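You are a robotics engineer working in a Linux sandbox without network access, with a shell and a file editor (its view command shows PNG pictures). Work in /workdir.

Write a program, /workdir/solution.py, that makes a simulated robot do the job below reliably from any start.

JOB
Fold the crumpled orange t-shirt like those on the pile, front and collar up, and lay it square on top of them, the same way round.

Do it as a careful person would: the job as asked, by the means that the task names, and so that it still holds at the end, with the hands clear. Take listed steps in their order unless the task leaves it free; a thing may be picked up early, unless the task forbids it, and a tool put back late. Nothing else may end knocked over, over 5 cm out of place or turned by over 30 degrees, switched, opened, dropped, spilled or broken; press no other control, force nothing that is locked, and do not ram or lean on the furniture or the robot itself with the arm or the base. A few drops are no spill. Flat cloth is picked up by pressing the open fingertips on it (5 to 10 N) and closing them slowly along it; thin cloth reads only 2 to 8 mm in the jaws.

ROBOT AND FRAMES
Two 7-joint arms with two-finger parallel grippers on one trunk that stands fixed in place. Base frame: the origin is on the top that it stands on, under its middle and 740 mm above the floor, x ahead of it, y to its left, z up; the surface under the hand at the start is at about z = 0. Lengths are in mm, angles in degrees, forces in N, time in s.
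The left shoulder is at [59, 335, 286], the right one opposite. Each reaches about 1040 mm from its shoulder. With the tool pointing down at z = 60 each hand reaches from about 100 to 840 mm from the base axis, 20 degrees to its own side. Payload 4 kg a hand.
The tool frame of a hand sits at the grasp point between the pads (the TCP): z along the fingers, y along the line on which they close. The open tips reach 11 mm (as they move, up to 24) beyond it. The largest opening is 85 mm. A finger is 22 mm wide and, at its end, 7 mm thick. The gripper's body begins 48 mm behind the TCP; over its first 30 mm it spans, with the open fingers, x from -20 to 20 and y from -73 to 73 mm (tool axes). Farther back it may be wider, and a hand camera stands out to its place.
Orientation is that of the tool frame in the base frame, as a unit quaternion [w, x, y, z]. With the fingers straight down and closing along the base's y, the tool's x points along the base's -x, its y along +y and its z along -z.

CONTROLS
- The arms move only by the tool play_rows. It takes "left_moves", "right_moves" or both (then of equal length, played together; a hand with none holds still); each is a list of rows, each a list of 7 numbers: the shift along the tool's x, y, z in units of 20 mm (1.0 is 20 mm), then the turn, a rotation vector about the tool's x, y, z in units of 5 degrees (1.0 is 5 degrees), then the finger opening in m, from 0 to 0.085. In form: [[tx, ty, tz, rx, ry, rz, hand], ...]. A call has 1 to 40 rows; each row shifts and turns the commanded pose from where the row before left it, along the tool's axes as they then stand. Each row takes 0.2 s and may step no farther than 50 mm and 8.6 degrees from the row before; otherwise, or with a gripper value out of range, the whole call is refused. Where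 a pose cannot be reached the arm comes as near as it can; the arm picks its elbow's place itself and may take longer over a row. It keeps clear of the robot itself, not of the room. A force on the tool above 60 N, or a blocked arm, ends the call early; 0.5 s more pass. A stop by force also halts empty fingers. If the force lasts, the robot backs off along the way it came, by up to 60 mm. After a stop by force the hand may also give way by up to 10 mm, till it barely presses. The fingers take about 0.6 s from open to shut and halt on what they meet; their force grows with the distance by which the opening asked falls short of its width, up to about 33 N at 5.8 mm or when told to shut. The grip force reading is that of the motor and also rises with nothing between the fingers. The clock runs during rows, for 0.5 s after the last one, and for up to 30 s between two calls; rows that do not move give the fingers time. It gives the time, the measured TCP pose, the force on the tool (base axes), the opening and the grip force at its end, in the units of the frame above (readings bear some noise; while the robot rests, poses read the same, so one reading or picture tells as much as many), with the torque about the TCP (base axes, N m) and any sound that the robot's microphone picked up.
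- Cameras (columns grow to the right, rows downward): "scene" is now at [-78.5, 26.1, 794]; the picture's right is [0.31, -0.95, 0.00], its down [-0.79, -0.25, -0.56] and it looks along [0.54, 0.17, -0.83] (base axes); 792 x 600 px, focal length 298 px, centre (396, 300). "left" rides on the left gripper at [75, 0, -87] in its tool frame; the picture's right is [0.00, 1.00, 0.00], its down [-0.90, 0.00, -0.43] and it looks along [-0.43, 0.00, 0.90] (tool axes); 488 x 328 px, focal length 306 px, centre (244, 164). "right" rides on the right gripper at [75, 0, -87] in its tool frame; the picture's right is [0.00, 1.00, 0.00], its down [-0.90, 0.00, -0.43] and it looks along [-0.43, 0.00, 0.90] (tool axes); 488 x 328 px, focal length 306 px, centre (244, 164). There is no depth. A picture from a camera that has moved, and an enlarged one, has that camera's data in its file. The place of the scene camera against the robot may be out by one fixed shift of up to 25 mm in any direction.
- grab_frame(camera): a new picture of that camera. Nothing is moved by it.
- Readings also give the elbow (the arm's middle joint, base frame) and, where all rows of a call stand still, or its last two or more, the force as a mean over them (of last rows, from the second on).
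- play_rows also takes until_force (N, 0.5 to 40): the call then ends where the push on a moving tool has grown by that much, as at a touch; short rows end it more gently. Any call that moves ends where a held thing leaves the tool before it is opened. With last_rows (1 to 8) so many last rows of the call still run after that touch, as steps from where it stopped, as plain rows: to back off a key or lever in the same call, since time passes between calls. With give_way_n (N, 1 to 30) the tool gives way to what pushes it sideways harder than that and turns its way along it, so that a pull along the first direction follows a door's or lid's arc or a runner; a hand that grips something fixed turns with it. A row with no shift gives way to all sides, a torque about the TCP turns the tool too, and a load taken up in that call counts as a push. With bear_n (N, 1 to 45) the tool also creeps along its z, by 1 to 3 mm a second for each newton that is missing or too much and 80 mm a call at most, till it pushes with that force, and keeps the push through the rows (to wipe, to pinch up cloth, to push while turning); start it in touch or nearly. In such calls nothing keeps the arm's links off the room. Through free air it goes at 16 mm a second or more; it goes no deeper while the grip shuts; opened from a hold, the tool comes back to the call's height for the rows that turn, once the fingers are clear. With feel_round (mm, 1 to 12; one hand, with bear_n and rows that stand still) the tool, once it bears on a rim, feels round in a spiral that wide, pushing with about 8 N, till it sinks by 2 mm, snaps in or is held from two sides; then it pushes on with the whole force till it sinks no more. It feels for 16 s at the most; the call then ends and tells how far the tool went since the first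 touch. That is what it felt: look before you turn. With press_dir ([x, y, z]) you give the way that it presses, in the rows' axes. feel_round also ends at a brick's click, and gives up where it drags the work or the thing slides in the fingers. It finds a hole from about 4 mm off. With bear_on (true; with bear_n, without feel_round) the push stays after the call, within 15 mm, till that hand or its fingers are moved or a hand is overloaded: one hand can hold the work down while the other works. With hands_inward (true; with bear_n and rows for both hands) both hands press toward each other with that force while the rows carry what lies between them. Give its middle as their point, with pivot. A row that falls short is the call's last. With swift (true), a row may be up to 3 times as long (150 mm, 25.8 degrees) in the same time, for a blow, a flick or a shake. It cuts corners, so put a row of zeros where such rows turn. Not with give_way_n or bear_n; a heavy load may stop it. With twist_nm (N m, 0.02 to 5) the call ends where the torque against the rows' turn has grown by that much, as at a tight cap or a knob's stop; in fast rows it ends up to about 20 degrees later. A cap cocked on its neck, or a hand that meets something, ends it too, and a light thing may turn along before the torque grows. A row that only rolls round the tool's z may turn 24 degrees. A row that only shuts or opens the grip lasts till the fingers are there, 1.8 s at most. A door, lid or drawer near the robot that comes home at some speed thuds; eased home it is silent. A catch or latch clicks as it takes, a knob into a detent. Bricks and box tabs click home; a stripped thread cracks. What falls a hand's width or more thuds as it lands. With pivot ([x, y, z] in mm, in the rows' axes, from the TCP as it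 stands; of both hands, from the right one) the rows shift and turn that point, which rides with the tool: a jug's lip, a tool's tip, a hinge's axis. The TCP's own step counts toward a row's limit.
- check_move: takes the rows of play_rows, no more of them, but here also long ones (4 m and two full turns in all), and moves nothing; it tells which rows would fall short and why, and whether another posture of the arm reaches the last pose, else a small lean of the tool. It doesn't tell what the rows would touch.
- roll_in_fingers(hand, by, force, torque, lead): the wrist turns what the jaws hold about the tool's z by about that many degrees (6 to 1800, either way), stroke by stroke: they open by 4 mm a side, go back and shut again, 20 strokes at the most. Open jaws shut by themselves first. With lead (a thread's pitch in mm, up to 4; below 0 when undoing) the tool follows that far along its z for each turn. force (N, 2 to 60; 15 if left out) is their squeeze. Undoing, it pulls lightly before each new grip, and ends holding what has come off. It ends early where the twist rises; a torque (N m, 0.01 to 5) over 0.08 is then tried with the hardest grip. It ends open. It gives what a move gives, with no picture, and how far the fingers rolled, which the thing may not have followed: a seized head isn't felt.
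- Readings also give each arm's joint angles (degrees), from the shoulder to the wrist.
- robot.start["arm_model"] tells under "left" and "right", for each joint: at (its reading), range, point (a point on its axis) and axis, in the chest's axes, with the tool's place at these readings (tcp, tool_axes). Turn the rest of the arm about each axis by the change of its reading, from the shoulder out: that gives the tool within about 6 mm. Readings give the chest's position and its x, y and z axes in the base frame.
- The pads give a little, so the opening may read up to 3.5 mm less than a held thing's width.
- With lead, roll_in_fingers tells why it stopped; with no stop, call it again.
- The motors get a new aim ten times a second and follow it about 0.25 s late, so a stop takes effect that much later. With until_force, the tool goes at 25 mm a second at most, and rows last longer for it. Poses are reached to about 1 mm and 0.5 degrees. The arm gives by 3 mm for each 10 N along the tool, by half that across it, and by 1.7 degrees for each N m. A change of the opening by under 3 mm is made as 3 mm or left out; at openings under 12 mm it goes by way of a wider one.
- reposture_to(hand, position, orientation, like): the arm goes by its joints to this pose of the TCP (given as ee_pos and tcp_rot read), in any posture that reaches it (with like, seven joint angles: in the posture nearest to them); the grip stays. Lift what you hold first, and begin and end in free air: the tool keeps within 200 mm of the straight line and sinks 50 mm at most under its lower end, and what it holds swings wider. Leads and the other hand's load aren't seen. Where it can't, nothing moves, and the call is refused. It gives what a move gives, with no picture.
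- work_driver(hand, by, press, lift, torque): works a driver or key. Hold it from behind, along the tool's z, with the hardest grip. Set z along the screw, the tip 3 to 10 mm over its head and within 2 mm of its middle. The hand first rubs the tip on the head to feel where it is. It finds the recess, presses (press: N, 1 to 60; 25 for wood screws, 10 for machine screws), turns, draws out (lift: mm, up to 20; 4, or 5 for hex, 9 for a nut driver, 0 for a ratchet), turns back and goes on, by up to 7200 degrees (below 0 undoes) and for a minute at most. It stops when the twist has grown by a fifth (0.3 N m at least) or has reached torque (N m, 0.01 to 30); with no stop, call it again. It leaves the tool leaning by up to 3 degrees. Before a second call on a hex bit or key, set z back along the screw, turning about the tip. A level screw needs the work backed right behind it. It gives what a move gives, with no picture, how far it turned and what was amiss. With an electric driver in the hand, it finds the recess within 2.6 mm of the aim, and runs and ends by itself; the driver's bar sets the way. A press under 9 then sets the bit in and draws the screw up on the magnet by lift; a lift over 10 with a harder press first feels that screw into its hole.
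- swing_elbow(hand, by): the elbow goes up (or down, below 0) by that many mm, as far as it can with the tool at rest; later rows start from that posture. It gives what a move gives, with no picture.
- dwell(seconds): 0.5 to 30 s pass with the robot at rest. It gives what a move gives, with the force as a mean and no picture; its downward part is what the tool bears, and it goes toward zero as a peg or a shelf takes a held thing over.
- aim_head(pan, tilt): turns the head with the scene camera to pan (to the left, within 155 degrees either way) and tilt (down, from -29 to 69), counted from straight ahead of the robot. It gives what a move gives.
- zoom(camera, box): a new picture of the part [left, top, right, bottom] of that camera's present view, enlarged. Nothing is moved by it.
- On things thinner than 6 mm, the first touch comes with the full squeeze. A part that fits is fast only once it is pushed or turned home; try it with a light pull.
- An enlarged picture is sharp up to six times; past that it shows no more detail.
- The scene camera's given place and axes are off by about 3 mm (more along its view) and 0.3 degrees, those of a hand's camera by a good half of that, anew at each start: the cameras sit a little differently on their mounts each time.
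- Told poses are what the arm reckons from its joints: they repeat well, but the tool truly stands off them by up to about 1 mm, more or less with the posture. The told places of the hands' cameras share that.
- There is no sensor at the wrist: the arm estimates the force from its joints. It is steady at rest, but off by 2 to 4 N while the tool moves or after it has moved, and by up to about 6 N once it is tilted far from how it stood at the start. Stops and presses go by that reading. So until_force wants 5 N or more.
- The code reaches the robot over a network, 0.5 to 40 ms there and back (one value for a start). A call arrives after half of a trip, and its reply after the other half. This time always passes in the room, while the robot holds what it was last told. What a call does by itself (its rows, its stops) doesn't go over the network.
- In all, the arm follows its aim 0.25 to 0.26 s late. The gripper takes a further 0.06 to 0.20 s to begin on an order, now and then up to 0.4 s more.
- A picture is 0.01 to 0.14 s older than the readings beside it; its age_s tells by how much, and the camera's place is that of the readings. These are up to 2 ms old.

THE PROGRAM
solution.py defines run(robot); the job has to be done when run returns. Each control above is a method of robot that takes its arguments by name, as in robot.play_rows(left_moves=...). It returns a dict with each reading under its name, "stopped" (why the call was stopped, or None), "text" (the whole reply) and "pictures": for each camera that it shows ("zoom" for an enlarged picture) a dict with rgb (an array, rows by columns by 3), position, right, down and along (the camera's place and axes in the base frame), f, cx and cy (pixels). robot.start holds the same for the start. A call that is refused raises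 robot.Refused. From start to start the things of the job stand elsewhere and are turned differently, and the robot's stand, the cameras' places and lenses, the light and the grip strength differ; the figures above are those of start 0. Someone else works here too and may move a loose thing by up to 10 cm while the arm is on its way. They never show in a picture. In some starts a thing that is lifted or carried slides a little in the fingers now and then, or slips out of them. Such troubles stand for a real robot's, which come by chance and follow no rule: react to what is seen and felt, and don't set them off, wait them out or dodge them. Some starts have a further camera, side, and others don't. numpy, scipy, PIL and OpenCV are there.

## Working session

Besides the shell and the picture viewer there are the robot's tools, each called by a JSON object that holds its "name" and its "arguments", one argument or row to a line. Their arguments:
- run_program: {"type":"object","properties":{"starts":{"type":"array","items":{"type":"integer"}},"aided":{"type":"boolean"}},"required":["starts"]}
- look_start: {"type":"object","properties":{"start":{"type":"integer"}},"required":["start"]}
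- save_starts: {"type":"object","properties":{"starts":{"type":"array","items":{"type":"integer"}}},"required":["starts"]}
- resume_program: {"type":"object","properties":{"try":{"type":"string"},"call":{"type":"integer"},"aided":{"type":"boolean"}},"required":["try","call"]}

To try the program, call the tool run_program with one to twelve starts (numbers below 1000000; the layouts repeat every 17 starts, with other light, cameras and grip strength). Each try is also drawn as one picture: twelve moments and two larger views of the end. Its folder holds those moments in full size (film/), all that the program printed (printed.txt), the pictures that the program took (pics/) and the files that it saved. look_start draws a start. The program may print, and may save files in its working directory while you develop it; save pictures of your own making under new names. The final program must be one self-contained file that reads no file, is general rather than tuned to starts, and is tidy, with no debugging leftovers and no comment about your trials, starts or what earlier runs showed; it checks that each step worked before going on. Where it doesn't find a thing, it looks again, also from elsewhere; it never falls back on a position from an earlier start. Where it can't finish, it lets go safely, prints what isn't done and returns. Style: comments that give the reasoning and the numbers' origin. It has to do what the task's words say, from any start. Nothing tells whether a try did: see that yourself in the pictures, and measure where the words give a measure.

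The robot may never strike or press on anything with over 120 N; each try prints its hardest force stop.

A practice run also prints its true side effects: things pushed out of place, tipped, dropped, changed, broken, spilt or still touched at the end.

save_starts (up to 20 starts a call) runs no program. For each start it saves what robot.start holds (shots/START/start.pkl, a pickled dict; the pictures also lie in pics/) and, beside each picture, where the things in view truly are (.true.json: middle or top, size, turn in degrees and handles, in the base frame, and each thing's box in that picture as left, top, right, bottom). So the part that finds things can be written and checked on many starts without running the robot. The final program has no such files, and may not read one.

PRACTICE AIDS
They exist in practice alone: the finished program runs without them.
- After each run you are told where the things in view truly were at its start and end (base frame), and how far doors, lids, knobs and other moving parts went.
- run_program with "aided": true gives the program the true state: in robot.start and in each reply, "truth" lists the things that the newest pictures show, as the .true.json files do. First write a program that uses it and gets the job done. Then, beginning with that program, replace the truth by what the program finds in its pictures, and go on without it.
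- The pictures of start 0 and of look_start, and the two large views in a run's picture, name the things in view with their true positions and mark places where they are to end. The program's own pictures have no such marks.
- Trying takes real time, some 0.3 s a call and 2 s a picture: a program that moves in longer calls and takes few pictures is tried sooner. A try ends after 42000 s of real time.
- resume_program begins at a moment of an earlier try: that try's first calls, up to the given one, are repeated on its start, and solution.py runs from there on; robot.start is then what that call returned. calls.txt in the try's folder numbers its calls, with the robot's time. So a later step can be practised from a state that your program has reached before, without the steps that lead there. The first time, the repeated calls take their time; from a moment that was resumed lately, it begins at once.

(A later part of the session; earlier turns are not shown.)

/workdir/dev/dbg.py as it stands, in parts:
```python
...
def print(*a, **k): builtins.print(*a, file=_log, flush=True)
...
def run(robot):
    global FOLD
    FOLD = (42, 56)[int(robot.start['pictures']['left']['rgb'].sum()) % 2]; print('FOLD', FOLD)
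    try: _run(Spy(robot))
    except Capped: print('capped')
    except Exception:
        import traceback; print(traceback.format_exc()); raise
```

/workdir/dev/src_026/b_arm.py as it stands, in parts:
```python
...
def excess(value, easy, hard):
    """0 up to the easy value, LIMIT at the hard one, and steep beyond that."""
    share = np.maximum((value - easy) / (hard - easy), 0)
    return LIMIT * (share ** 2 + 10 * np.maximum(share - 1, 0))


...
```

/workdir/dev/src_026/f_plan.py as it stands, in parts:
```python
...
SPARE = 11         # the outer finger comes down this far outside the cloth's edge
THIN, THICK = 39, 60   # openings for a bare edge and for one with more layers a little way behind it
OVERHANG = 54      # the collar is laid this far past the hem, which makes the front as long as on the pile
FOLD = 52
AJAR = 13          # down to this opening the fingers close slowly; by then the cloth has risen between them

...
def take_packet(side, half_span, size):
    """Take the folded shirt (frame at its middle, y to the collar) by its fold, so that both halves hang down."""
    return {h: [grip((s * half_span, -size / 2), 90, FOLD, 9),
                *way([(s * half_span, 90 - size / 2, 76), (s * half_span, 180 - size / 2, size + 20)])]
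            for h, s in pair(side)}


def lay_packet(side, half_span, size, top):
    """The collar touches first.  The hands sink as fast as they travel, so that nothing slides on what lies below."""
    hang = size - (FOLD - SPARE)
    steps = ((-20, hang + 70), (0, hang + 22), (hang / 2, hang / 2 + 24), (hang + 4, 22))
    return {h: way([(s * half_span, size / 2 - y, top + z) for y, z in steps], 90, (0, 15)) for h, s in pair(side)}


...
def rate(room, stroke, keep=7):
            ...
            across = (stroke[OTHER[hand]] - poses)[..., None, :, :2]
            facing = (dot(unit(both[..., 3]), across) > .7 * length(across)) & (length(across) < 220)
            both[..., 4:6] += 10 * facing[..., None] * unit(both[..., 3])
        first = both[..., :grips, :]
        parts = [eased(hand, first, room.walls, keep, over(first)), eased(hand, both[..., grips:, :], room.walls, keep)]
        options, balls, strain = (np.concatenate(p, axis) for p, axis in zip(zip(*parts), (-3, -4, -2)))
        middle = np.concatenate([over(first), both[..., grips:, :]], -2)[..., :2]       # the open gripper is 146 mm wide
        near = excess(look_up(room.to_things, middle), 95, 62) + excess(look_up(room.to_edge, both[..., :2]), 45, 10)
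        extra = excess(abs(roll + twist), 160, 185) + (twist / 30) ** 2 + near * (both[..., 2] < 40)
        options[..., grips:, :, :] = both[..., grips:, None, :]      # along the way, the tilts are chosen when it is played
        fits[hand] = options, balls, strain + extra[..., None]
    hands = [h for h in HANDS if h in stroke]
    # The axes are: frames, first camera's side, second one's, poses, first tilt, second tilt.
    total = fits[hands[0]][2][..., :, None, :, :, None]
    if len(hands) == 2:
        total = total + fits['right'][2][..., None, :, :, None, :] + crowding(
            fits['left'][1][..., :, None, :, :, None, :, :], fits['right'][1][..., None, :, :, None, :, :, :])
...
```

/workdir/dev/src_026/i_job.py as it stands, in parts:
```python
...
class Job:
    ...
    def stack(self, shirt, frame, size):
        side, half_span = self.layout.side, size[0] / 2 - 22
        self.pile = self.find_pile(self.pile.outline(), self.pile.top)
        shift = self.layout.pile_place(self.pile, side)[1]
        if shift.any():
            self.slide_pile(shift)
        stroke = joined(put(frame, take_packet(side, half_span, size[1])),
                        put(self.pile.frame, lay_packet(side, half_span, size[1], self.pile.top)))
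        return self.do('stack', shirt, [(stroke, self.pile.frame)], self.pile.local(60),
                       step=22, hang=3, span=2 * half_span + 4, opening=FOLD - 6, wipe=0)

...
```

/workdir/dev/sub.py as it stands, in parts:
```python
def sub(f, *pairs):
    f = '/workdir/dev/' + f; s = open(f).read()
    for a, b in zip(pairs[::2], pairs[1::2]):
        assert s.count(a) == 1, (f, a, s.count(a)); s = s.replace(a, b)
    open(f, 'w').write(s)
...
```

View /workdir/dev/m.png

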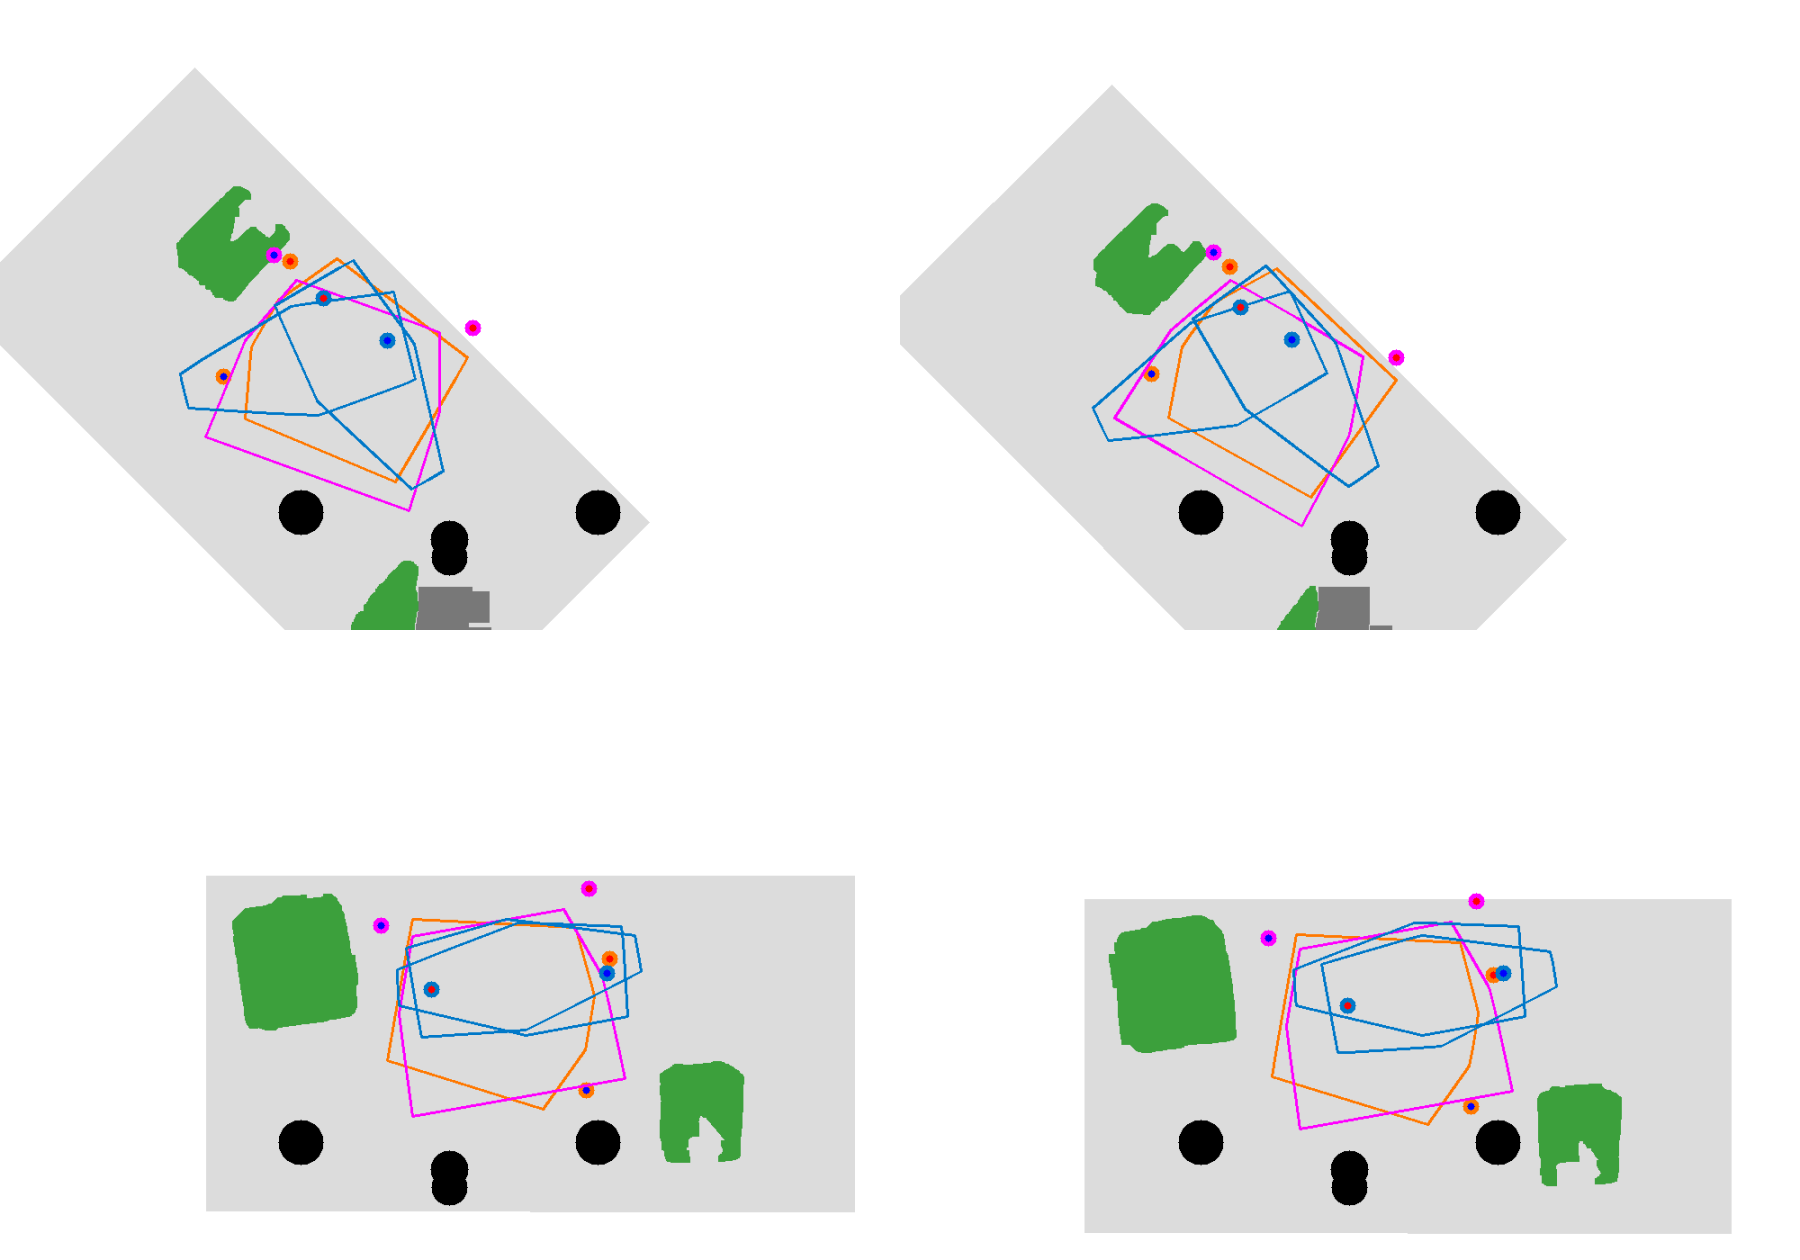

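```bash
cd /workdir/dev; python3 - <<'E'
from sub import *
sub('src/f_plan.py', "FOLD = 52\n", "",
 "90, FOLD, 9),", "90, lean=9),",
 "hang = size - (FOLD - SPARE)", "hang = size - (THIN - SPARE)",
 "extra = excess(abs(roll + twist), 160, 185)", "extra = excess(abs(roll + twist), 150, 170)")
sub('src/i_job.py', "step=22, hang=3, span=2 * half_span + 4, opening=FOLD - 6, wipe=0)", "step=22, hang=3, span=size[0], stretch=False, opening=32, wipe=12)")
sub('dbg.py', """    global FOLD
    FOLD = (42, 56)[int(robot.start['pictures']['left']['rgb'].sum()) % 2]; print('FOLD', FOLD)
""", "")
E
cd ../runs; for s in 12 20 22 4 32 25 77; do echo "== $s $(grep FOLD 026_start$s/log.txt)"; awk '/^-- do \[.stack/{p=1} p{print; n++} n>22{exit}' 026_start$s/log.txt | grep -vE "pic |straighten|approach|look_at" | cut -c1-220; done
```

```text
== 12 FOLD 42
-- do ['stack'] t=431.0 rating 4.9
   aim left [142. -30.   4. 696.  -7.  -7.  42.] moved 2
   aim right [281. -94.   4. 696. -16.  -2.  42.] moved 4
#205 [3323s t=442.1 cpu0.0] pinch4  [154,-8,27] F[-1,0,4] o42.0 g1 q[61,35,-7,128,-21,15,-22] | [296,-74,28] F[-1,3,6] o42.4 g1 q[39,41,-1,112,-12,42,-54]
#206 [3380s t=443.8 cpu0.0] pinch6  [146,-26,30] F[1,3,9] o12.3 g2 q[64,35,-6,126,-21,16,-25] | [288,-91,31] F[2,5,8] o13.1 g4 q[38,39,-1,115,-12,40,-53]
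#207 [3544s t=449.3 cpu0.0] pinch1  [146,-28,30] F[0,0,9] o8.4 g18 q[65,35,-6,126,-21,16,-25] | [288,-93,32] F[0,2,11] o8.4 g18 q[38,39,-1,115,-12,41,-53]
#208 [3618s t=452.4 cpu0.0] lead13  [83,-162,258] F[0,-1,0] o7.6 g16 q[92,25,14,84,-14,70,-50] | [230,-227,257] F[-1,2,0] o7.6 g16 q[21,6,3,115,-8,81,-40]
#209 [3747s t=458.0 cpu0.1] carry24  [614,629,317] F[-6,-5,1] o7.6 g16 q[-18,44,21,41,-8,91,139] | [502,503,302] F[6,7,0] o7.6 g17 q[62,60,10,39,-42,25,-115]
#210 [3761s t=458.8 cpu0.0] stretch1  [616,631,318] F[-8,-6,0] o8.0 g16 q[-18,44,20,40,-8,92,139] | [500,500,302] F[8,9,-1] o7.6 g16 q[62,59,10,41,-42,24,-114]
#211 [3835s t=462.3 cpu0.0] lead15  [774,491,83] F[-6,-4,2] o7.6 g15 q[-9,65,14,38,-13,69,140] | [654,363,81] F[5,8,0] o7.6 g17 q[47,73,7,39,-42,27,-102]
#212 [3872s t=464.2 cpu0.0] release7  [788,478,153] F[-2,0,1] o35.5 g0 q[-9,65,14,26,-12,81,137] | [665,349,147] F[1,3,-1] o36.5 g0 q[46,68,9,37,-40,35,-106]
== step after call 212 things [(array([655., 486.]), 398), (array([-220.,  129.]), 348)] ['tow', 'half', 'stack']
== 20 FOLD 56
-- do ['stack'] t=312.1 rating 5.2
   aim left [149.  27.   4. 693.  -8.  -6.  56.] moved 0
   aim right [281. -41.   4. 693. -17.  -2.  56.] moved 1
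#146 [2279s t=322.5 cpu0.0] pinch4  [165,54,25] F[-1,-1,4] o56.6 g0 q[51,33,-10,137,-26,9,-7] | [299,-16,26] F[0,1,4] o56.6 g0 q[39,44,-8,104,-7,45,-67]
#147 [2342s t=324.2 cpu0.0] pinch6  [153,31,30] F[2,2,9] o14.4 g3 q[57,33,-8,134,-26,12,-11] | [289,-39,30] F[1,4,7] o12.9 g2 q[38,42,-8,108,-7,44,-66]
#148 [2412s t=325.8 cpu0.0] pinch1  [153,30,30] F[2,1,10] o9.0 g20 q[57,33,-8,134,-27,12,-11] | [288,-40,30] F[0,3,8] o9.0 g16 q[38,42,-8,108,-7,43,-66]
#149 [2489s t=328.9 cpu0.0] lead13  [90,-90,257] F[1,0,0] o8.2 g19 q[88,16,10,98,-12,64,-46] | [228,-161,256] F[0,2,1] o8.6 g14 q[21,10,-10,111,-11,80,-55]
#150 [2596s t=334.2 cpu0.0] carry22  [609,631,306] F[-5,-5,0] o8.2 g18 q[-26,46,9,36,-7,96,138] | [503,506,290] F[5,4,-2] o8.6 g14 q[60,61,4,38,-34,23,-118]
#151 [2619s t=335.6 cpu0.0] stretch2 stopped in row 2 (left hand): the force on the tool changed by as much as was asked; the commanded pose now lies on the  [612,635,306] F[-5,-5,1] o8.2 g18 q[-26,48,9,34,-7,97,138] | [
#152 [2688s t=339.2 cpu0.0] lead14  [758,493,87] F[0,-2,1] o7.4 g17 q[-12,62,4,45,-4,65,137] | [647,379,77] F[0,1,-2] o8.2 g14 q[47,75,3,34,-34,28,-108]
#153 [2719s t=341.1 cpu0.0] release7  [776,477,155] F[0,-1,1] o49.5 g0 q[-11,62,4,32,-4,78,134] | [666,364,146] F[0,0,-3] o49.9 g0 q[45,71,6,31,-32,36,-111]
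== step after call 153 things [(array([662., 468.]), 399), (array([-197.,  123.]), 342)] ['tow', 'half', 'stack']
   print area 2196 at [40.  4.] views 1
== 22 FOLD 42
-- do ['stack'] t=361.2 rating 5.4
   aim left [178.  22.   4. 690.  -8.  -6.  42.] moved 2
   aim right [292. -43.   4. 690. -24.   3.  42.] moved 0
#161 [2402s t=368.9 cpu0.0] pinch4  [192,43,27] F[0,1,5] o42.0 g1 q[50,34,-7,132,-22,15,-4] | [312,-27,28] F[-1,1,8] o42.5 g1 q[37,46,0,101,-21,52,-52]
#162 [2443s t=370.6 cpu0.0] pinch6  [183,24,30] F[2,4,10] o13.7 g3 q[54,34,-7,130,-23,16,-7] | [303,-42,32] F[0,5,10] o13.7 g2 q[36,44,-1,105,-21,49,-50]
#163 [2566s t=376.1 cpu0.0] pinch1  [183,22,30] F[1,0,8] o7.7 g26 q[54,34,-7,130,-23,16,-7] | [302,-43,32] F[-1,3,11] o8.4 g17 q[35,45,-1,105,-21,50,-50]
#164 [2628s t=379.4 cpu0.0] lead13  [103,-102,261] F[0,1,0] o7.7 g26 q[102,17,24,97,-8,64,-46] | [224,-171,259] F[-1,1,2] o7.7 g15 q[32,8,4,113,-12,81,-54]
#165 [2708s t=384.3 cpu0.0] carry22  [603,625,322] F[-5,-3,1] o7.2 g24 q[-20,46,31,37,-23,99,145] | [509,511,306] F[6,6,0] o7.7 g14 q[63,63,18,32,-46,30,-117]
#166 [2722s t=385.2 cpu0.0] stretch2  [606,629,321] F[-7,-4,1] o7.2 g24 q[-20,47,30,35,-23,100,144] | [506,508,306] F[9,8,1] o7.2 g14 q[63,61,17,35,-47,28,-116]
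#167 [2799s t=388.8 cpu0.0] lead15  [767,483,86] F[-5,-2,2] o7.2 g25 q[-4,65,26,41,-25,70,145] | [664,370,79] F[3,6,2] o7.7 g13 q[41,75,-5,41,-54,22,-82]
#168 [2829s t=391.4 cpu0.0] release7  [780,471,156] F[-1,-1,-1] o36.0 g0 q[-6,64,26,28,-24,82,141] | [677,357,145] F[2,4,0] o36.5 g0 q[41,70,0,40,-51,28,-90]
== step after call 168 things [(array([653., 481.]), 397), (array([-206.,  134.]), 344)] ['tow', 'half', 'stack']
   print area 2844 at [34. -7.] views 1
== 4 FOLD 56
-- do ['stack'] t=386.7 rating 5.1
   aim left [167.   2.   4. 687.  -8.  -5.  56.] moved 2
   aim right [287. -72.   4. 687. -23.   4.  56.] moved 0
#178 [2906s t=396.4 cpu0.0] pinch4  [184,28,25] F[2,-4,3] o57.6 g1 q[53,35,-7,130,-22,16,-6] | [310,-49,27] F[0,0,6] o56.0 g2 q[34,45,-1,105,-22,49,-50]
#179 [2943s t=398.1 cpu0.0] pinch6  [172,5,30] F[4,2,9] o15.1 g5 q[57,34,-6,128,-22,18,-9] | [298,-72,31] F[2,3,11] o13.7 g3 q[33,43,-1,110,-21,47,-48]
#180 [2984s t=399.6 cpu0.0] pinch1  [171,4,31] F[2,0,8] o8.8 g20 q[58,34,-6,128,-22,18,-9] | [297,-73,31] F[0,2,12] o8.8 g19 q[33,43,-1,110,-21,47,-48]
#181 [3043s t=402.7 cpu0.0] lead13  [96,-105,259] F[3,-1,-1] o7.9 g20 q[94,11,11,105,-4,51,-48] | [223,-187,256] F[0,1,-1] o7.9 g18 q[27,7,2,114,-11,80,-54]
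#182 [3163s t=408.0 cpu0.1] carry23  [606,630,305] F[-3,-5,-1] o7.6 g19 q[-24,46,16,39,-12,95,141] | [508,508,289] F[5,2,1] o7.9 g17 q[53,64,-7,38,-51,24,-96]
#183 [3184s t=408.9 cpu0.0] stretch2  [609,632,304] F[-6,-7,0] o7.9 g20 q[-24,47,16,36,-12,96,141] | [506,504,289] F[8,5,0] o8.5 g18 q[52,63,-8,40,-52,23,-95]
#184 [3288s t=412.3 cpu0.0] lead14  [759,499,88] F[-4,-4,0] o7.6 g19 q[-10,62,12,44,-12,67,141] | [649,381,81] F[4,3,2] o7.9 g18 q[48,75,9,34,-42,30,-105]
#185 [3354s t=415.0 cpu0.0] release7  [780,482,155] F[2,0,0] o50.0 g0 q[-10,64,12,28,-11,81,137] | [667,365,147] F[-1,-2,0] o49.7 g0 q[46,71,11,30,-39,38,-109]
== step after call 185 things [(array([669., 482.]), 397), (array([-210.,  124.]), 336)] ['tow', 'half', 'stack']
   print area 2652 at [39.  7.] views 1
== 32 FOLD 56
-- do ['stack'] t=352.7 rating 5.1
   aim left [117. -51.   4. 697.  -7.  -7.  56.] moved 7
   aim right [261. -99.   4. 697. -16.  -3.  56.] moved -5
#162 [2545s t=362.0 cpu0.0] pinch4  [130,-23,25] F[0,0,7] o56.4 g1 q[66,35,-7,127,-20,14,-29] | [278,-71,27] F[1,0,7] o56.0 g2 q[49,40,10,114,-23,43,-44]
#163 [2600s t=364.4 cpu0.0] pinch6  [121,-48,30] F[1,3,8] o14.8 g6 q[69,36,-6,124,-21,16,-31] | [269,-96,31] F[2,3,11] o12.0 g4 q[48,38,10,118,-22,41,-42]
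#164 [2625s t=365.5 cpu0.0] pinch1  [121,-50,32] F[0,0,11] o8.4 g32 q[69,35,-6,124,-21,16,-31] | [268,-98,31] F[0,1,11] o8.0 g22 q[48,38,11,118,-22,41,-42]
#165 [2684s t=368.6 cpu0.0] lead13  [70,-169,256] F[1,0,-1] o8.0 g32 q[91,26,11,83,-13,70,-54] | [216,-229,255] F[1,0,-2] o7.6 g23 q[34,4,16,118,-9,81,-38]
#166 [2789s t=374.2 cpu0.0] carry24  [612,631,309] F[-3,-1,0] o7.6 g32 q[-23,47,21,36,-16,97,142] | [504,504,290] F[1,4,0] o7.2 g21 q[60,64,15,30,-53,36,-114]
#167 [2806s t=375.1 cpu0.0] stretch2  [615,633,308] F[-5,-3,1] o7.6 g32 q[-23,48,21,34,-16,98,142] | [503,500,291] F[5,6,-1] o7.6 g22 q[60,63,15,33,-53,35,-113]
#168 [2880s t=378.4 cpu0.0] lead14  [759,498,87] F[-3,-2,0] o7.6 g31 q[-8,63,16,44,-16,67,142] | [642,373,82] F[1,5,-1] o7.2 g21 q[50,73,13,40,-50,28,-99]
#169 [2913s t=380.5 cpu0.0] release7  [778,481,153] F[1,0,-1] o49.6 g0 q[-8,63,16,30,-14,80,138] | [661,356,148] F[-1,1,0] o49.6 g0 q[48,68,16,37,-48,36,-103]
== step after call 169 things [(array([655., 482.]), 396), (array([-205.,  126.]), 329)] ['tow', 'half', 'stack']
   print area 2356 at [43. -7.] views 1
== 25 FOLD 56
-- do ['stack'] t=448.9 rating 5.2
   aim left [142.  18.   4. 696.  -7.  -7.  56.] moved 5
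   aim right [278. -33.   4. 696. -16.  -3.  56.] moved -3
#207 [3097s t=460.6 cpu0.0] pinch4  [156,46,25] F[1,3,4] o56.0 g0 q[54,33,-11,137,-25,8,-14] | [295,-6,26] F[1,0,4] o56.9 g1 q[46,44,-1,102,-13,47,-61]
#208 [3169s t=463.0 cpu0.0] pinch6  [147,20,30] F[0,5,7] o12.1 g3 q[58,33,-9,134,-26,11,-16] | [286,-30,31] F[1,1,9] o12.8 g4 q[44,42,-1,107,-12,45,-59]
#209 [3216s t=464.4 cpu0.0] pinch1  [146,20,30] F[0,3,8] o8.5 g20 q[58,33,-9,134,-26,11,-16] | [286,-30,32] F[0,2,8] o7.9 g30 q[44,42,-1,107,-13,45,-58]
#210 [3323s t=467.6 cpu0.0] lead13  [93,-100,260] F[0,3,-1] o7.9 g18 q[91,18,14,96,-13,66,-49] | [231,-164,258] F[1,0,-1] o7.2 g28 q[18,7,-6,114,-16,78,-41]
#211 [3480s t=472.7 cpu0.1] carry22  [611,626,305] F[-8,-3,-3] o7.6 g17 q[-25,47,11,36,-8,96,139] | [506,504,293] F[5,4,-1] o7.2 g29 q[61,61,9,38,-42,24,-115]
#212 [3511s t=473.9 cpu0.0] stretch2 stopped in row 2 (left hand): the force on the tool changed by as much as was asked; the commanded pose now lies on the  [611,628,304] F[-6,-2,-2] o7.6 g18 q[-26,48,11,34,-8,98,139] |
#213 [3617s t=477.6 cpu0.0] lead15  [760,486,90] F[-3,0,0] o7.6 g17 q[-10,62,8,45,-7,66,138] | [652,378,82] F[1,0,0] o7.2 g28 q[47,75,7,34,-39,30,-106]
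#214 [3660s t=479.5 cpu0.0] release7  [779,470,157] F[1,2,-2] o50.4 g0 q[-9,62,7,32,-6,77,135] | [671,362,148] F[-1,-2,-1] o50.4 g0 q[46,71,9,31,-37,37,-110]
== step after call 214 things [(array([670., 466.]), 409), (array([-213.,  138.]), 394)] ['tow', 'half', 'stack']
== 77 FOLD 42
-- do ['stack'] t=443.1 rating 2.5
   aim left [281.  18.   4. 709.  12.   7.  42.] moved 0
   aim right [399.  -8.   4. 709.  -5.  10.  42.] moved -3
#195 [2975s t=451.9 cpu0.0] pinch4  [272,-6,28] F[2,-2,6] o42.4 g0 q[71,39,4,115,22,30,-76] | [399,-31,28] F[-1,-1,6] o42.4 g1 q[29,42,-7,108,-14,29,-32]
#196 [3013s t=454.2 cpu0.0] pinch6  [276,14,31] F[1,-4,9] o12.8 g3 q[69,38,5,118,23,27,-75] | [403,-14,31] F[-1,-2,9] o14.8 g4 q[32,42,-5,105,-14,32,-35]
#197 [3052s t=455.8 cpu0.0] pinch1  [277,15,31] F[2,-1,10] o7.6 g19 q[70,37,5,119,23,27,-76] | [404,-12,32] F[-2,-1,11] o8.0 g17 q[32,42,-5,104,-14,32,-35]
#198 [3131s t=459.1 cpu0.0] lead13  [304,159,250] F[1,-1,-2] o7.2 g18 q[48,6,-4,114,18,67,-50] | [431,127,243] F[0,0,0] o6.8 g15 q[17,38,-22,83,-35,56,-26]
#199 [3222s t=463.1 cpu0.0] carry15  [367,-362,315] F[1,-2,-1] o6.8 g18 q[64,48,-18,39,26,70,-5] | [413,-489,316] F[-1,0,0] o6.8 g15 q[-29,12,8,93,-16,78,-31]
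#200 [3252s t=464.4 cpu0.0] stretch3 stopped in row 3 (left hand): the force on the tool changed by as much as was asked; the commanded pose now lies on the  [366,-358,315] F[3,-4,0] o6.8 g18 q[64,47,-18,41,25,68,-6] | [
#201 [3390s t=468.7 cpu0.0] lead15  [186,-424,87] F[0,0,0] o6.8 g18 q[67,64,-27,48,16,52,-12] | [216,-554,88] F[0,-1,0] o6.8 g14 q[-62,25,17,132,-38,40,39]
#202 [3430s t=470.7 cpu0.0] release7  [169,-431,156] F[2,-1,0] o35.6 g0 q[69,61,-27,42,15,60,-13] | [199,-560,157] F[0,0,-1] o35.6 g0 q[-60,15,22,127,-27,53,29]
== step after call 202 things [(array([419., 385.]), 706), (array([ 271., -493.]), 409)] ['side', 'half', 'stack']
   print area 2704 at [-41.  -9.] views 1
```

```bash
cd /workdir/runs; awk '/^-- do \[.spread.*rating 4.1/{p=1} p{print; n++} n>34{exit}' 026_start31/log.txt | grep -vE "pic " | cut -c1-220; grep -B8 -A3 "fell short" 026_start77/log.txt | cut -c1-220;  awk '/^-- do \[.spread.*rating 17.1/{p=1} p{print; n++} n>24{exit}' 026_start70/log.txt | cut -c1-260; cat ../dev/why.py; grep -n "fell short\|short" 026_start31/calls.txt | head
```

```text
-- do ['spread'] t=528.1 rating 4.1
#241 [4096s t=532.7 cpu0.7] approach13  [487,227,120] F[1,-2,0] o39.1 g0 q[11,31,-2,102,0,48,46] | [77,244,144] F[0,0,0] o39.1 g0 q[96,35,20,95,-34,39,-117]
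Trying again: a move ended early: a hand fell short
#242 [4097s t=534.2 cpu0.0] let_go1  [486,226,120] F[3,0,2] o39.1 g0 q[11,31,-2,102,0,48,45] | [77,244,144] F[0,0,0] o39.1 g0 q[96,35,20,95,-34,39,-117]
#243 [4098s t=535.5 cpu0.0] let_go3  [487,226,165] F[1,0,-1] o39.7 g0 q[11,27,-2,99,0,55,45] | [80,239,161] F[2,0,1] o39.1 g0 q[68,31,-12,110,-59,18,-83]
== step after call 243 things [(array([629., 454.]), 424), (array([-254.,  122.]), 212)] ['tip', 'spread', 'spread']
#244 [4100s t=538.9 cpu0.1] look_at13  [398,379,340] F[0,1,-1] o85.3 g0 q[-22,15,4,88,-20,95,66] | [269,251,419] F[0,-2,0] o85.3 g0 q[78,35,5,39,8,92,-48]
#247 [4102s t=540.3 cpu0.2] look_at3  [400,369,339] F[0,1,0] o85.3 g0 q[-21,15,3,88,-19,95,65] | [245,184,501] F[2,1,0] o85.3 g0 q[80,19,4,52,12,88,-50]
#250 [4103s t=541.3 cpu0.2] look_at1  [399,379,340] F[0,1,0] o85.3 g0 q[-22,15,4,88,-19,94,66] | [244,184,499] F[0,0,3] o85.3 g0 q[81,18,5,54,12,86,-50]
   hem None print
-- do ['spread'] t=541.3 rating 4.0
#253 [4107s t=545.8 cpu0.7] approach14  [488,221,121] F[2,0,1] o39.1 g0 q[16,32,5,101,-5,49,56] | [78,245,144] F[0,0,0] o39.7 g0 q[90,34,10,94,-24,37,-126]
Trying again: a move ended early: a hand fell short
#254 [4108s t=546.5 cpu0.0] let_go1  [488,222,121] F[2,1,2] o39.1 g0 q[16,32,5,102,-5,49,56] | [78,245,144] F[1,0,0] o39.7 g0 q[90,34,9,94,-24,37,-126]
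#255 [4108s t=547.2 cpu0.0] let_go1  [488,222,165] F[1,-1,1] o39.1 g0 q[16,28,5,98,-4,56,55] | [78,242,164] F[0,1,0] o39.7 g0 q[87,30,5,102,-28,26,-120]
== step after call 255 things [(array([629., 454.]), 424), (array([-254.,  122.]), 212)] ['tip', 'spread', 'spread']
#256 [4111s t=550.5 cpu0.1] look_at13  [398,379,339] F[1,0,0] o85.3 g0 q[-16,16,12,88,-21,96,68] | [268,250,421] F[1,0,0] o85.3 g0 q[74,35,-4,40,14,92,-50]
#259 [4112s t=551.9 cpu0.1] look_at3  [399,370,340] F[0,0,0] o85.3 g0 q[-15,15,12,88,-21,96,67] | [245,184,499] F[1,0,1] o85.3 g0 q[76,19,-4,53,16,88,-52]
#262 [4114s t=552.8 cpu0.1] look_at1  [399,378,340] F[2,0,1] o85.3 g0 q[-16,16,12,88,-21,96,68] | [245,184,500] F[0,1,1] o85.3 g0 q[75,19,-4,53,16,87,-52]
   hem None print
-- do ['spread'] t=552.8 rating 3.8
#265 [4117s t=557.2 cpu0.5] approach14  [488,225,120] F[2,-1,0] o39.7 g0 q[22,32,13,102,-10,49,57] | [78,247,145] F[1,-1,2] o39.7 g0 q[85,34,2,94,-16,36,-134]
Trying again: a move ended early: a hand fell short
#90 [1242s t=220.7 cpu0.2] carry16  [516,138,417] F[0,-1,-1] o3.2 g21 q[49,8,12,86,26,66,-47] | [573,-237,412] F[-1,0,-4] o3.2 g6 q[65,9,34,102,53,51,-72]
#91 [1276s t=223.0 cpu0.0] stretch9  [509,177,417] F[0,-4,0] o3.6 g21 q[46,4,14,91,25,64,-44] | [578,-275,412] F[0,2,-3] o3.6 g7 q[61,6,36,105,54,47,-69]
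#92 [1331s t=227.2 cpu0.0] lead18  [130,108,35] F[3,-2,0] o3.2 g21 q[69,31,4,136,-15,24,-56] | [211,-355,32] F[0,2,0] o3.6 g7 q[3,38,23,138,-24,35,30]
#93 [1353s t=229.1 cpu0.0] release7  [96,101,105] F[-1,0,0] o16.4 g0 q[79,18,7,134,-12,39,-66] | [178,-362,102] F[0,1,1] o16.4 g0 q[8,22,33,141,-13,46,24]
== step after call 93 things [(array([408., 386.]), 721), (array([  69., -500.]), 400)] ['tip', 'spread', 'spread']
#94 [1354s t=231.3 cpu0.1] straighten0  [96,101,105] F[-1,0,0] o16.4 g0 q[79,18,7,133,-12,39,-66] | [178,-362,101] F[0,1,0] o16.4 g0 q[-17,21,1,140,-1,44,6]
#95 [1357s t=234.6 cpu0.2] look_at13  [322,-68,500] F[1,0,0] o84.8 g0 q[63,10,9,63,-2,88,2] | [240,-325,163] F[0,0,-1] o30.4 g0 q[-11,10,-7,130,-3,57,9]
#96 [1359s t=236.4 cpu0.0] look_at13  [324,-68,501] F[0,-1,0] o84.8 g0 q[61,12,9,61,-6,91,4] | [294,-212,232] F[0,0,-2] o52.4 g0 q[18,2,-29,123,20,61,-32]
Trying again: a move ended early: a hand fell short
#97 [1360s t=237.5 cpu0.0] let_go1  [323,-68,500] F[0,-1,0] o84.8 g0 q[61,12,9,61,-6,91,4] | [294,-212,232] F[0,0,-2] o85.2 g0 q[18,2,-29,123,20,61,-32]
#98 [1360s t=238.6 cpu0.0] let_go3  [323,-68,500] F[0,-1,0] o84.8 g0 q[61,12,9,61,-6,91,3] | [291,-211,230] F[0,-1,-2] o85.2 g0 q[38,5,-30,130,38,64,-65]
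== step after call 98 things [(array([408., 386.]), 721), (array([  69., -500.]), 400)] ['tip', 'spread', 'spread']
-- do ['spread'] t=460.2 rating 17.1
#193 [3831s t=464.3 cpu0.6] approach11  [448,330,262] F[0,0,1] o84.7 g0 q[14,14,18,100,-4,68,5] | [451,-330,261] F[-1,1,0] o85.3 g0 q[5,14,6,99,-2,67,2]
Trying again: no free way for the hands
#194 [3833s t=466.2 cpu0.4] let_go1  [448,331,261] F[0,-1,1] o84.7 g0 q[14,14,18,100,-4,67,5] | [451,-330,261] F[-1,1,0] o85.3 g0 q[5,14,6,99,-2,67,2]
#195 [3834s t=467.0 cpu0.0] let_go1  [448,331,261] F[0,-1,1] o84.7 g0 q[14,14,18,100,-4,67,5] | [451,-330,261] F[-1,1,0] o85.3 g0 q[5,14,6,99,-2,67,2]
== step after call 195 things [(array([459., 330.]), 700), (array([ 114., -570.]), 406)] ['heap', 'tip', 'spread']
#196 [3836s t=470.5 cpu0.1] look_at11  [287,-88,422] F[-1,-1,-1] o84.7 g0 q[51,9,-12,78,3,74,-2] | [444,-184,341] F[-2,0,1] o85.3 g0 q[5,17,-3,83,-17,87,15]
#197 pic left cpu0.0 own [[126, 71, 3], [348, -14, 15], [196, -318, 12], [479, 37, 6]] neck [423.0, -219.0, 2.0] open 0.63 top 48.0 corners [[466, -184, 4], [476, 48, 5], [111, 51, 19], [182, -320, 14]]
   hem None print
-- do ['spread'] t=470.5 rating 24.1
   (too hard)
-- do ['heap'] t=470.5 rating 0.1
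#198 [3840s t=474.9 cpu0.4] approach13  [400,419,261] F[2,0,-1] o84.7 g0 q[7,9,25,106,-4,66,5] | [420,-32,125] F[0,1,-1] o59.8 g0 q[32,33,-12,99,11,48,40]
#199 [3857s t=480.0 cpu0.0] feel23 stopped in row 23 (right hand): the force on the tool changed by as much as was asked; the commanded pose now lies on th [400,419,261] F[2,0,-1] o84.7 g0 q[7,9,25,106,-4,66,5] | [419,-32,22] F[-2,0,3] o59.8 g0 q[34,43,-9,104,
#200 [3889s t=482.1 cpu0.0] pinch7  [400,419,261] F[2,0,0] o84.7 g0 q[7,9,25,106,-4,66,5] | [419,-31,26] F[-2,0,8] o11.9 g2 q[34,43,-10,103,14,33,37]
#201 [3909s t=483.4 cpu0.0] pinch1  [400,419,261] F[2,0,-1] o84.7 g0 q[7,9,25,106,-4,66,5] | [419,-30,26] F[-3,0,8] o4.4 g37 q[34,43,-10,103,14,34,37]
#202 [3953s t=486.4 cpu0.0] carry12  [400,419,261] F[2,0,-1] o84.7 g0 q[7,9,25,106,-4,66,5] | [422,4,515] F[-1,0,-1] o4.4 g37 q[36,16,-18,52,13,96,46]
#203 [4009s t=490.1 cpu0.0] lead16  [400,419,261] F[2,0,-1] o84.7 g0 q[7,9,25,106,-4,66,5] | [480,-428,36] F[-1,1,2] o4.4 g37 q[-11,39,3,110,-4,31,57]
#204 [4042s t=492.8 cpu0.0] release7  [400,419,261] F[2,0,0] o84.7 g0 q[7,9,25,106,-4,66,5] | [483,-461,106] F[-1,0,-1] o16.3 g0 q[-15,32,3,104,-3,43,59]
== step after call 204 things [(array([447., 339.]), 694), (array([ 114., -570.]), 406)] ['heap']
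#205 [4045s t=497.2 cpu0.1] look_at15  [387,-104,580] F[0,-1,-1] o84.7 g0 q[49,20,-7,37,3,96,-1] | [469,-350,419] F[-2,0,0] o85.3 g0 q[-30,13,-4,81,-32,92,69]
#206 pic left cpu0.0 own [[435, -186, 27], [486, -66, 12], [411, -196, 1], [546, -446, 1]] neck [484.0, -334.0, 2.0] open 0.44 top 49.0 corners [[579, -151, 5], [484, -64, 2], [424, -451, 12], [550, -457, 5]]
   hem None
-- do ['tip'] t=497.2 rating 0.1
#207 [4049s t=501.4 cpu0.3] approach13  [491,329,262] F[-1,-1,-1] o84.7 g0 q[12,19,16,92,-6,69,6] | [484,-76,121] F[-2,0,0] o39.1 g0 q[33,37,1,91,2,53,-28]
import numpy as np
def why(S, tracks, walls):
    out = []
    B = {h: S.strain_of(h, np.atleast_2d(t), walls) for h, t in tracks.items()}
    for h, t in tracks.items():
        t = np.atleast_2d(t); i = B[h][1].argmax(); p = t[i]
        balls, s0, (fore, bends) = S.posture(h, p); x, y, z = S.tool_axes(p); line = balls[5] - S.SHOULDER[h]
        roll = np.degrees(np.arctan2(fore @ y, fore @ x))
        wall = min([(off - balls[:, :2] @ n - S.BALLS - S.STRAY).min() for n, off in walls] + [999])
        out.append(f"{h} row {i}/{len(t)} {p} strain {B[h][1][i]:.1f} (joints {s0:.1f}) reach {S.length(line):.0f} radius {S.length(line[:2]):.0f} bends {bends} roll {roll:.0f} up {z[2]-fore[2]:.2f} wall {wall:.0f}")
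    if len(tracks) == 2:
        c = S.crowding(B['left'][0], B['right'][0]); out.append(f'crowd {c.max():.1f} at {c.argmax()}')
    return '\n      '.join(out)
```

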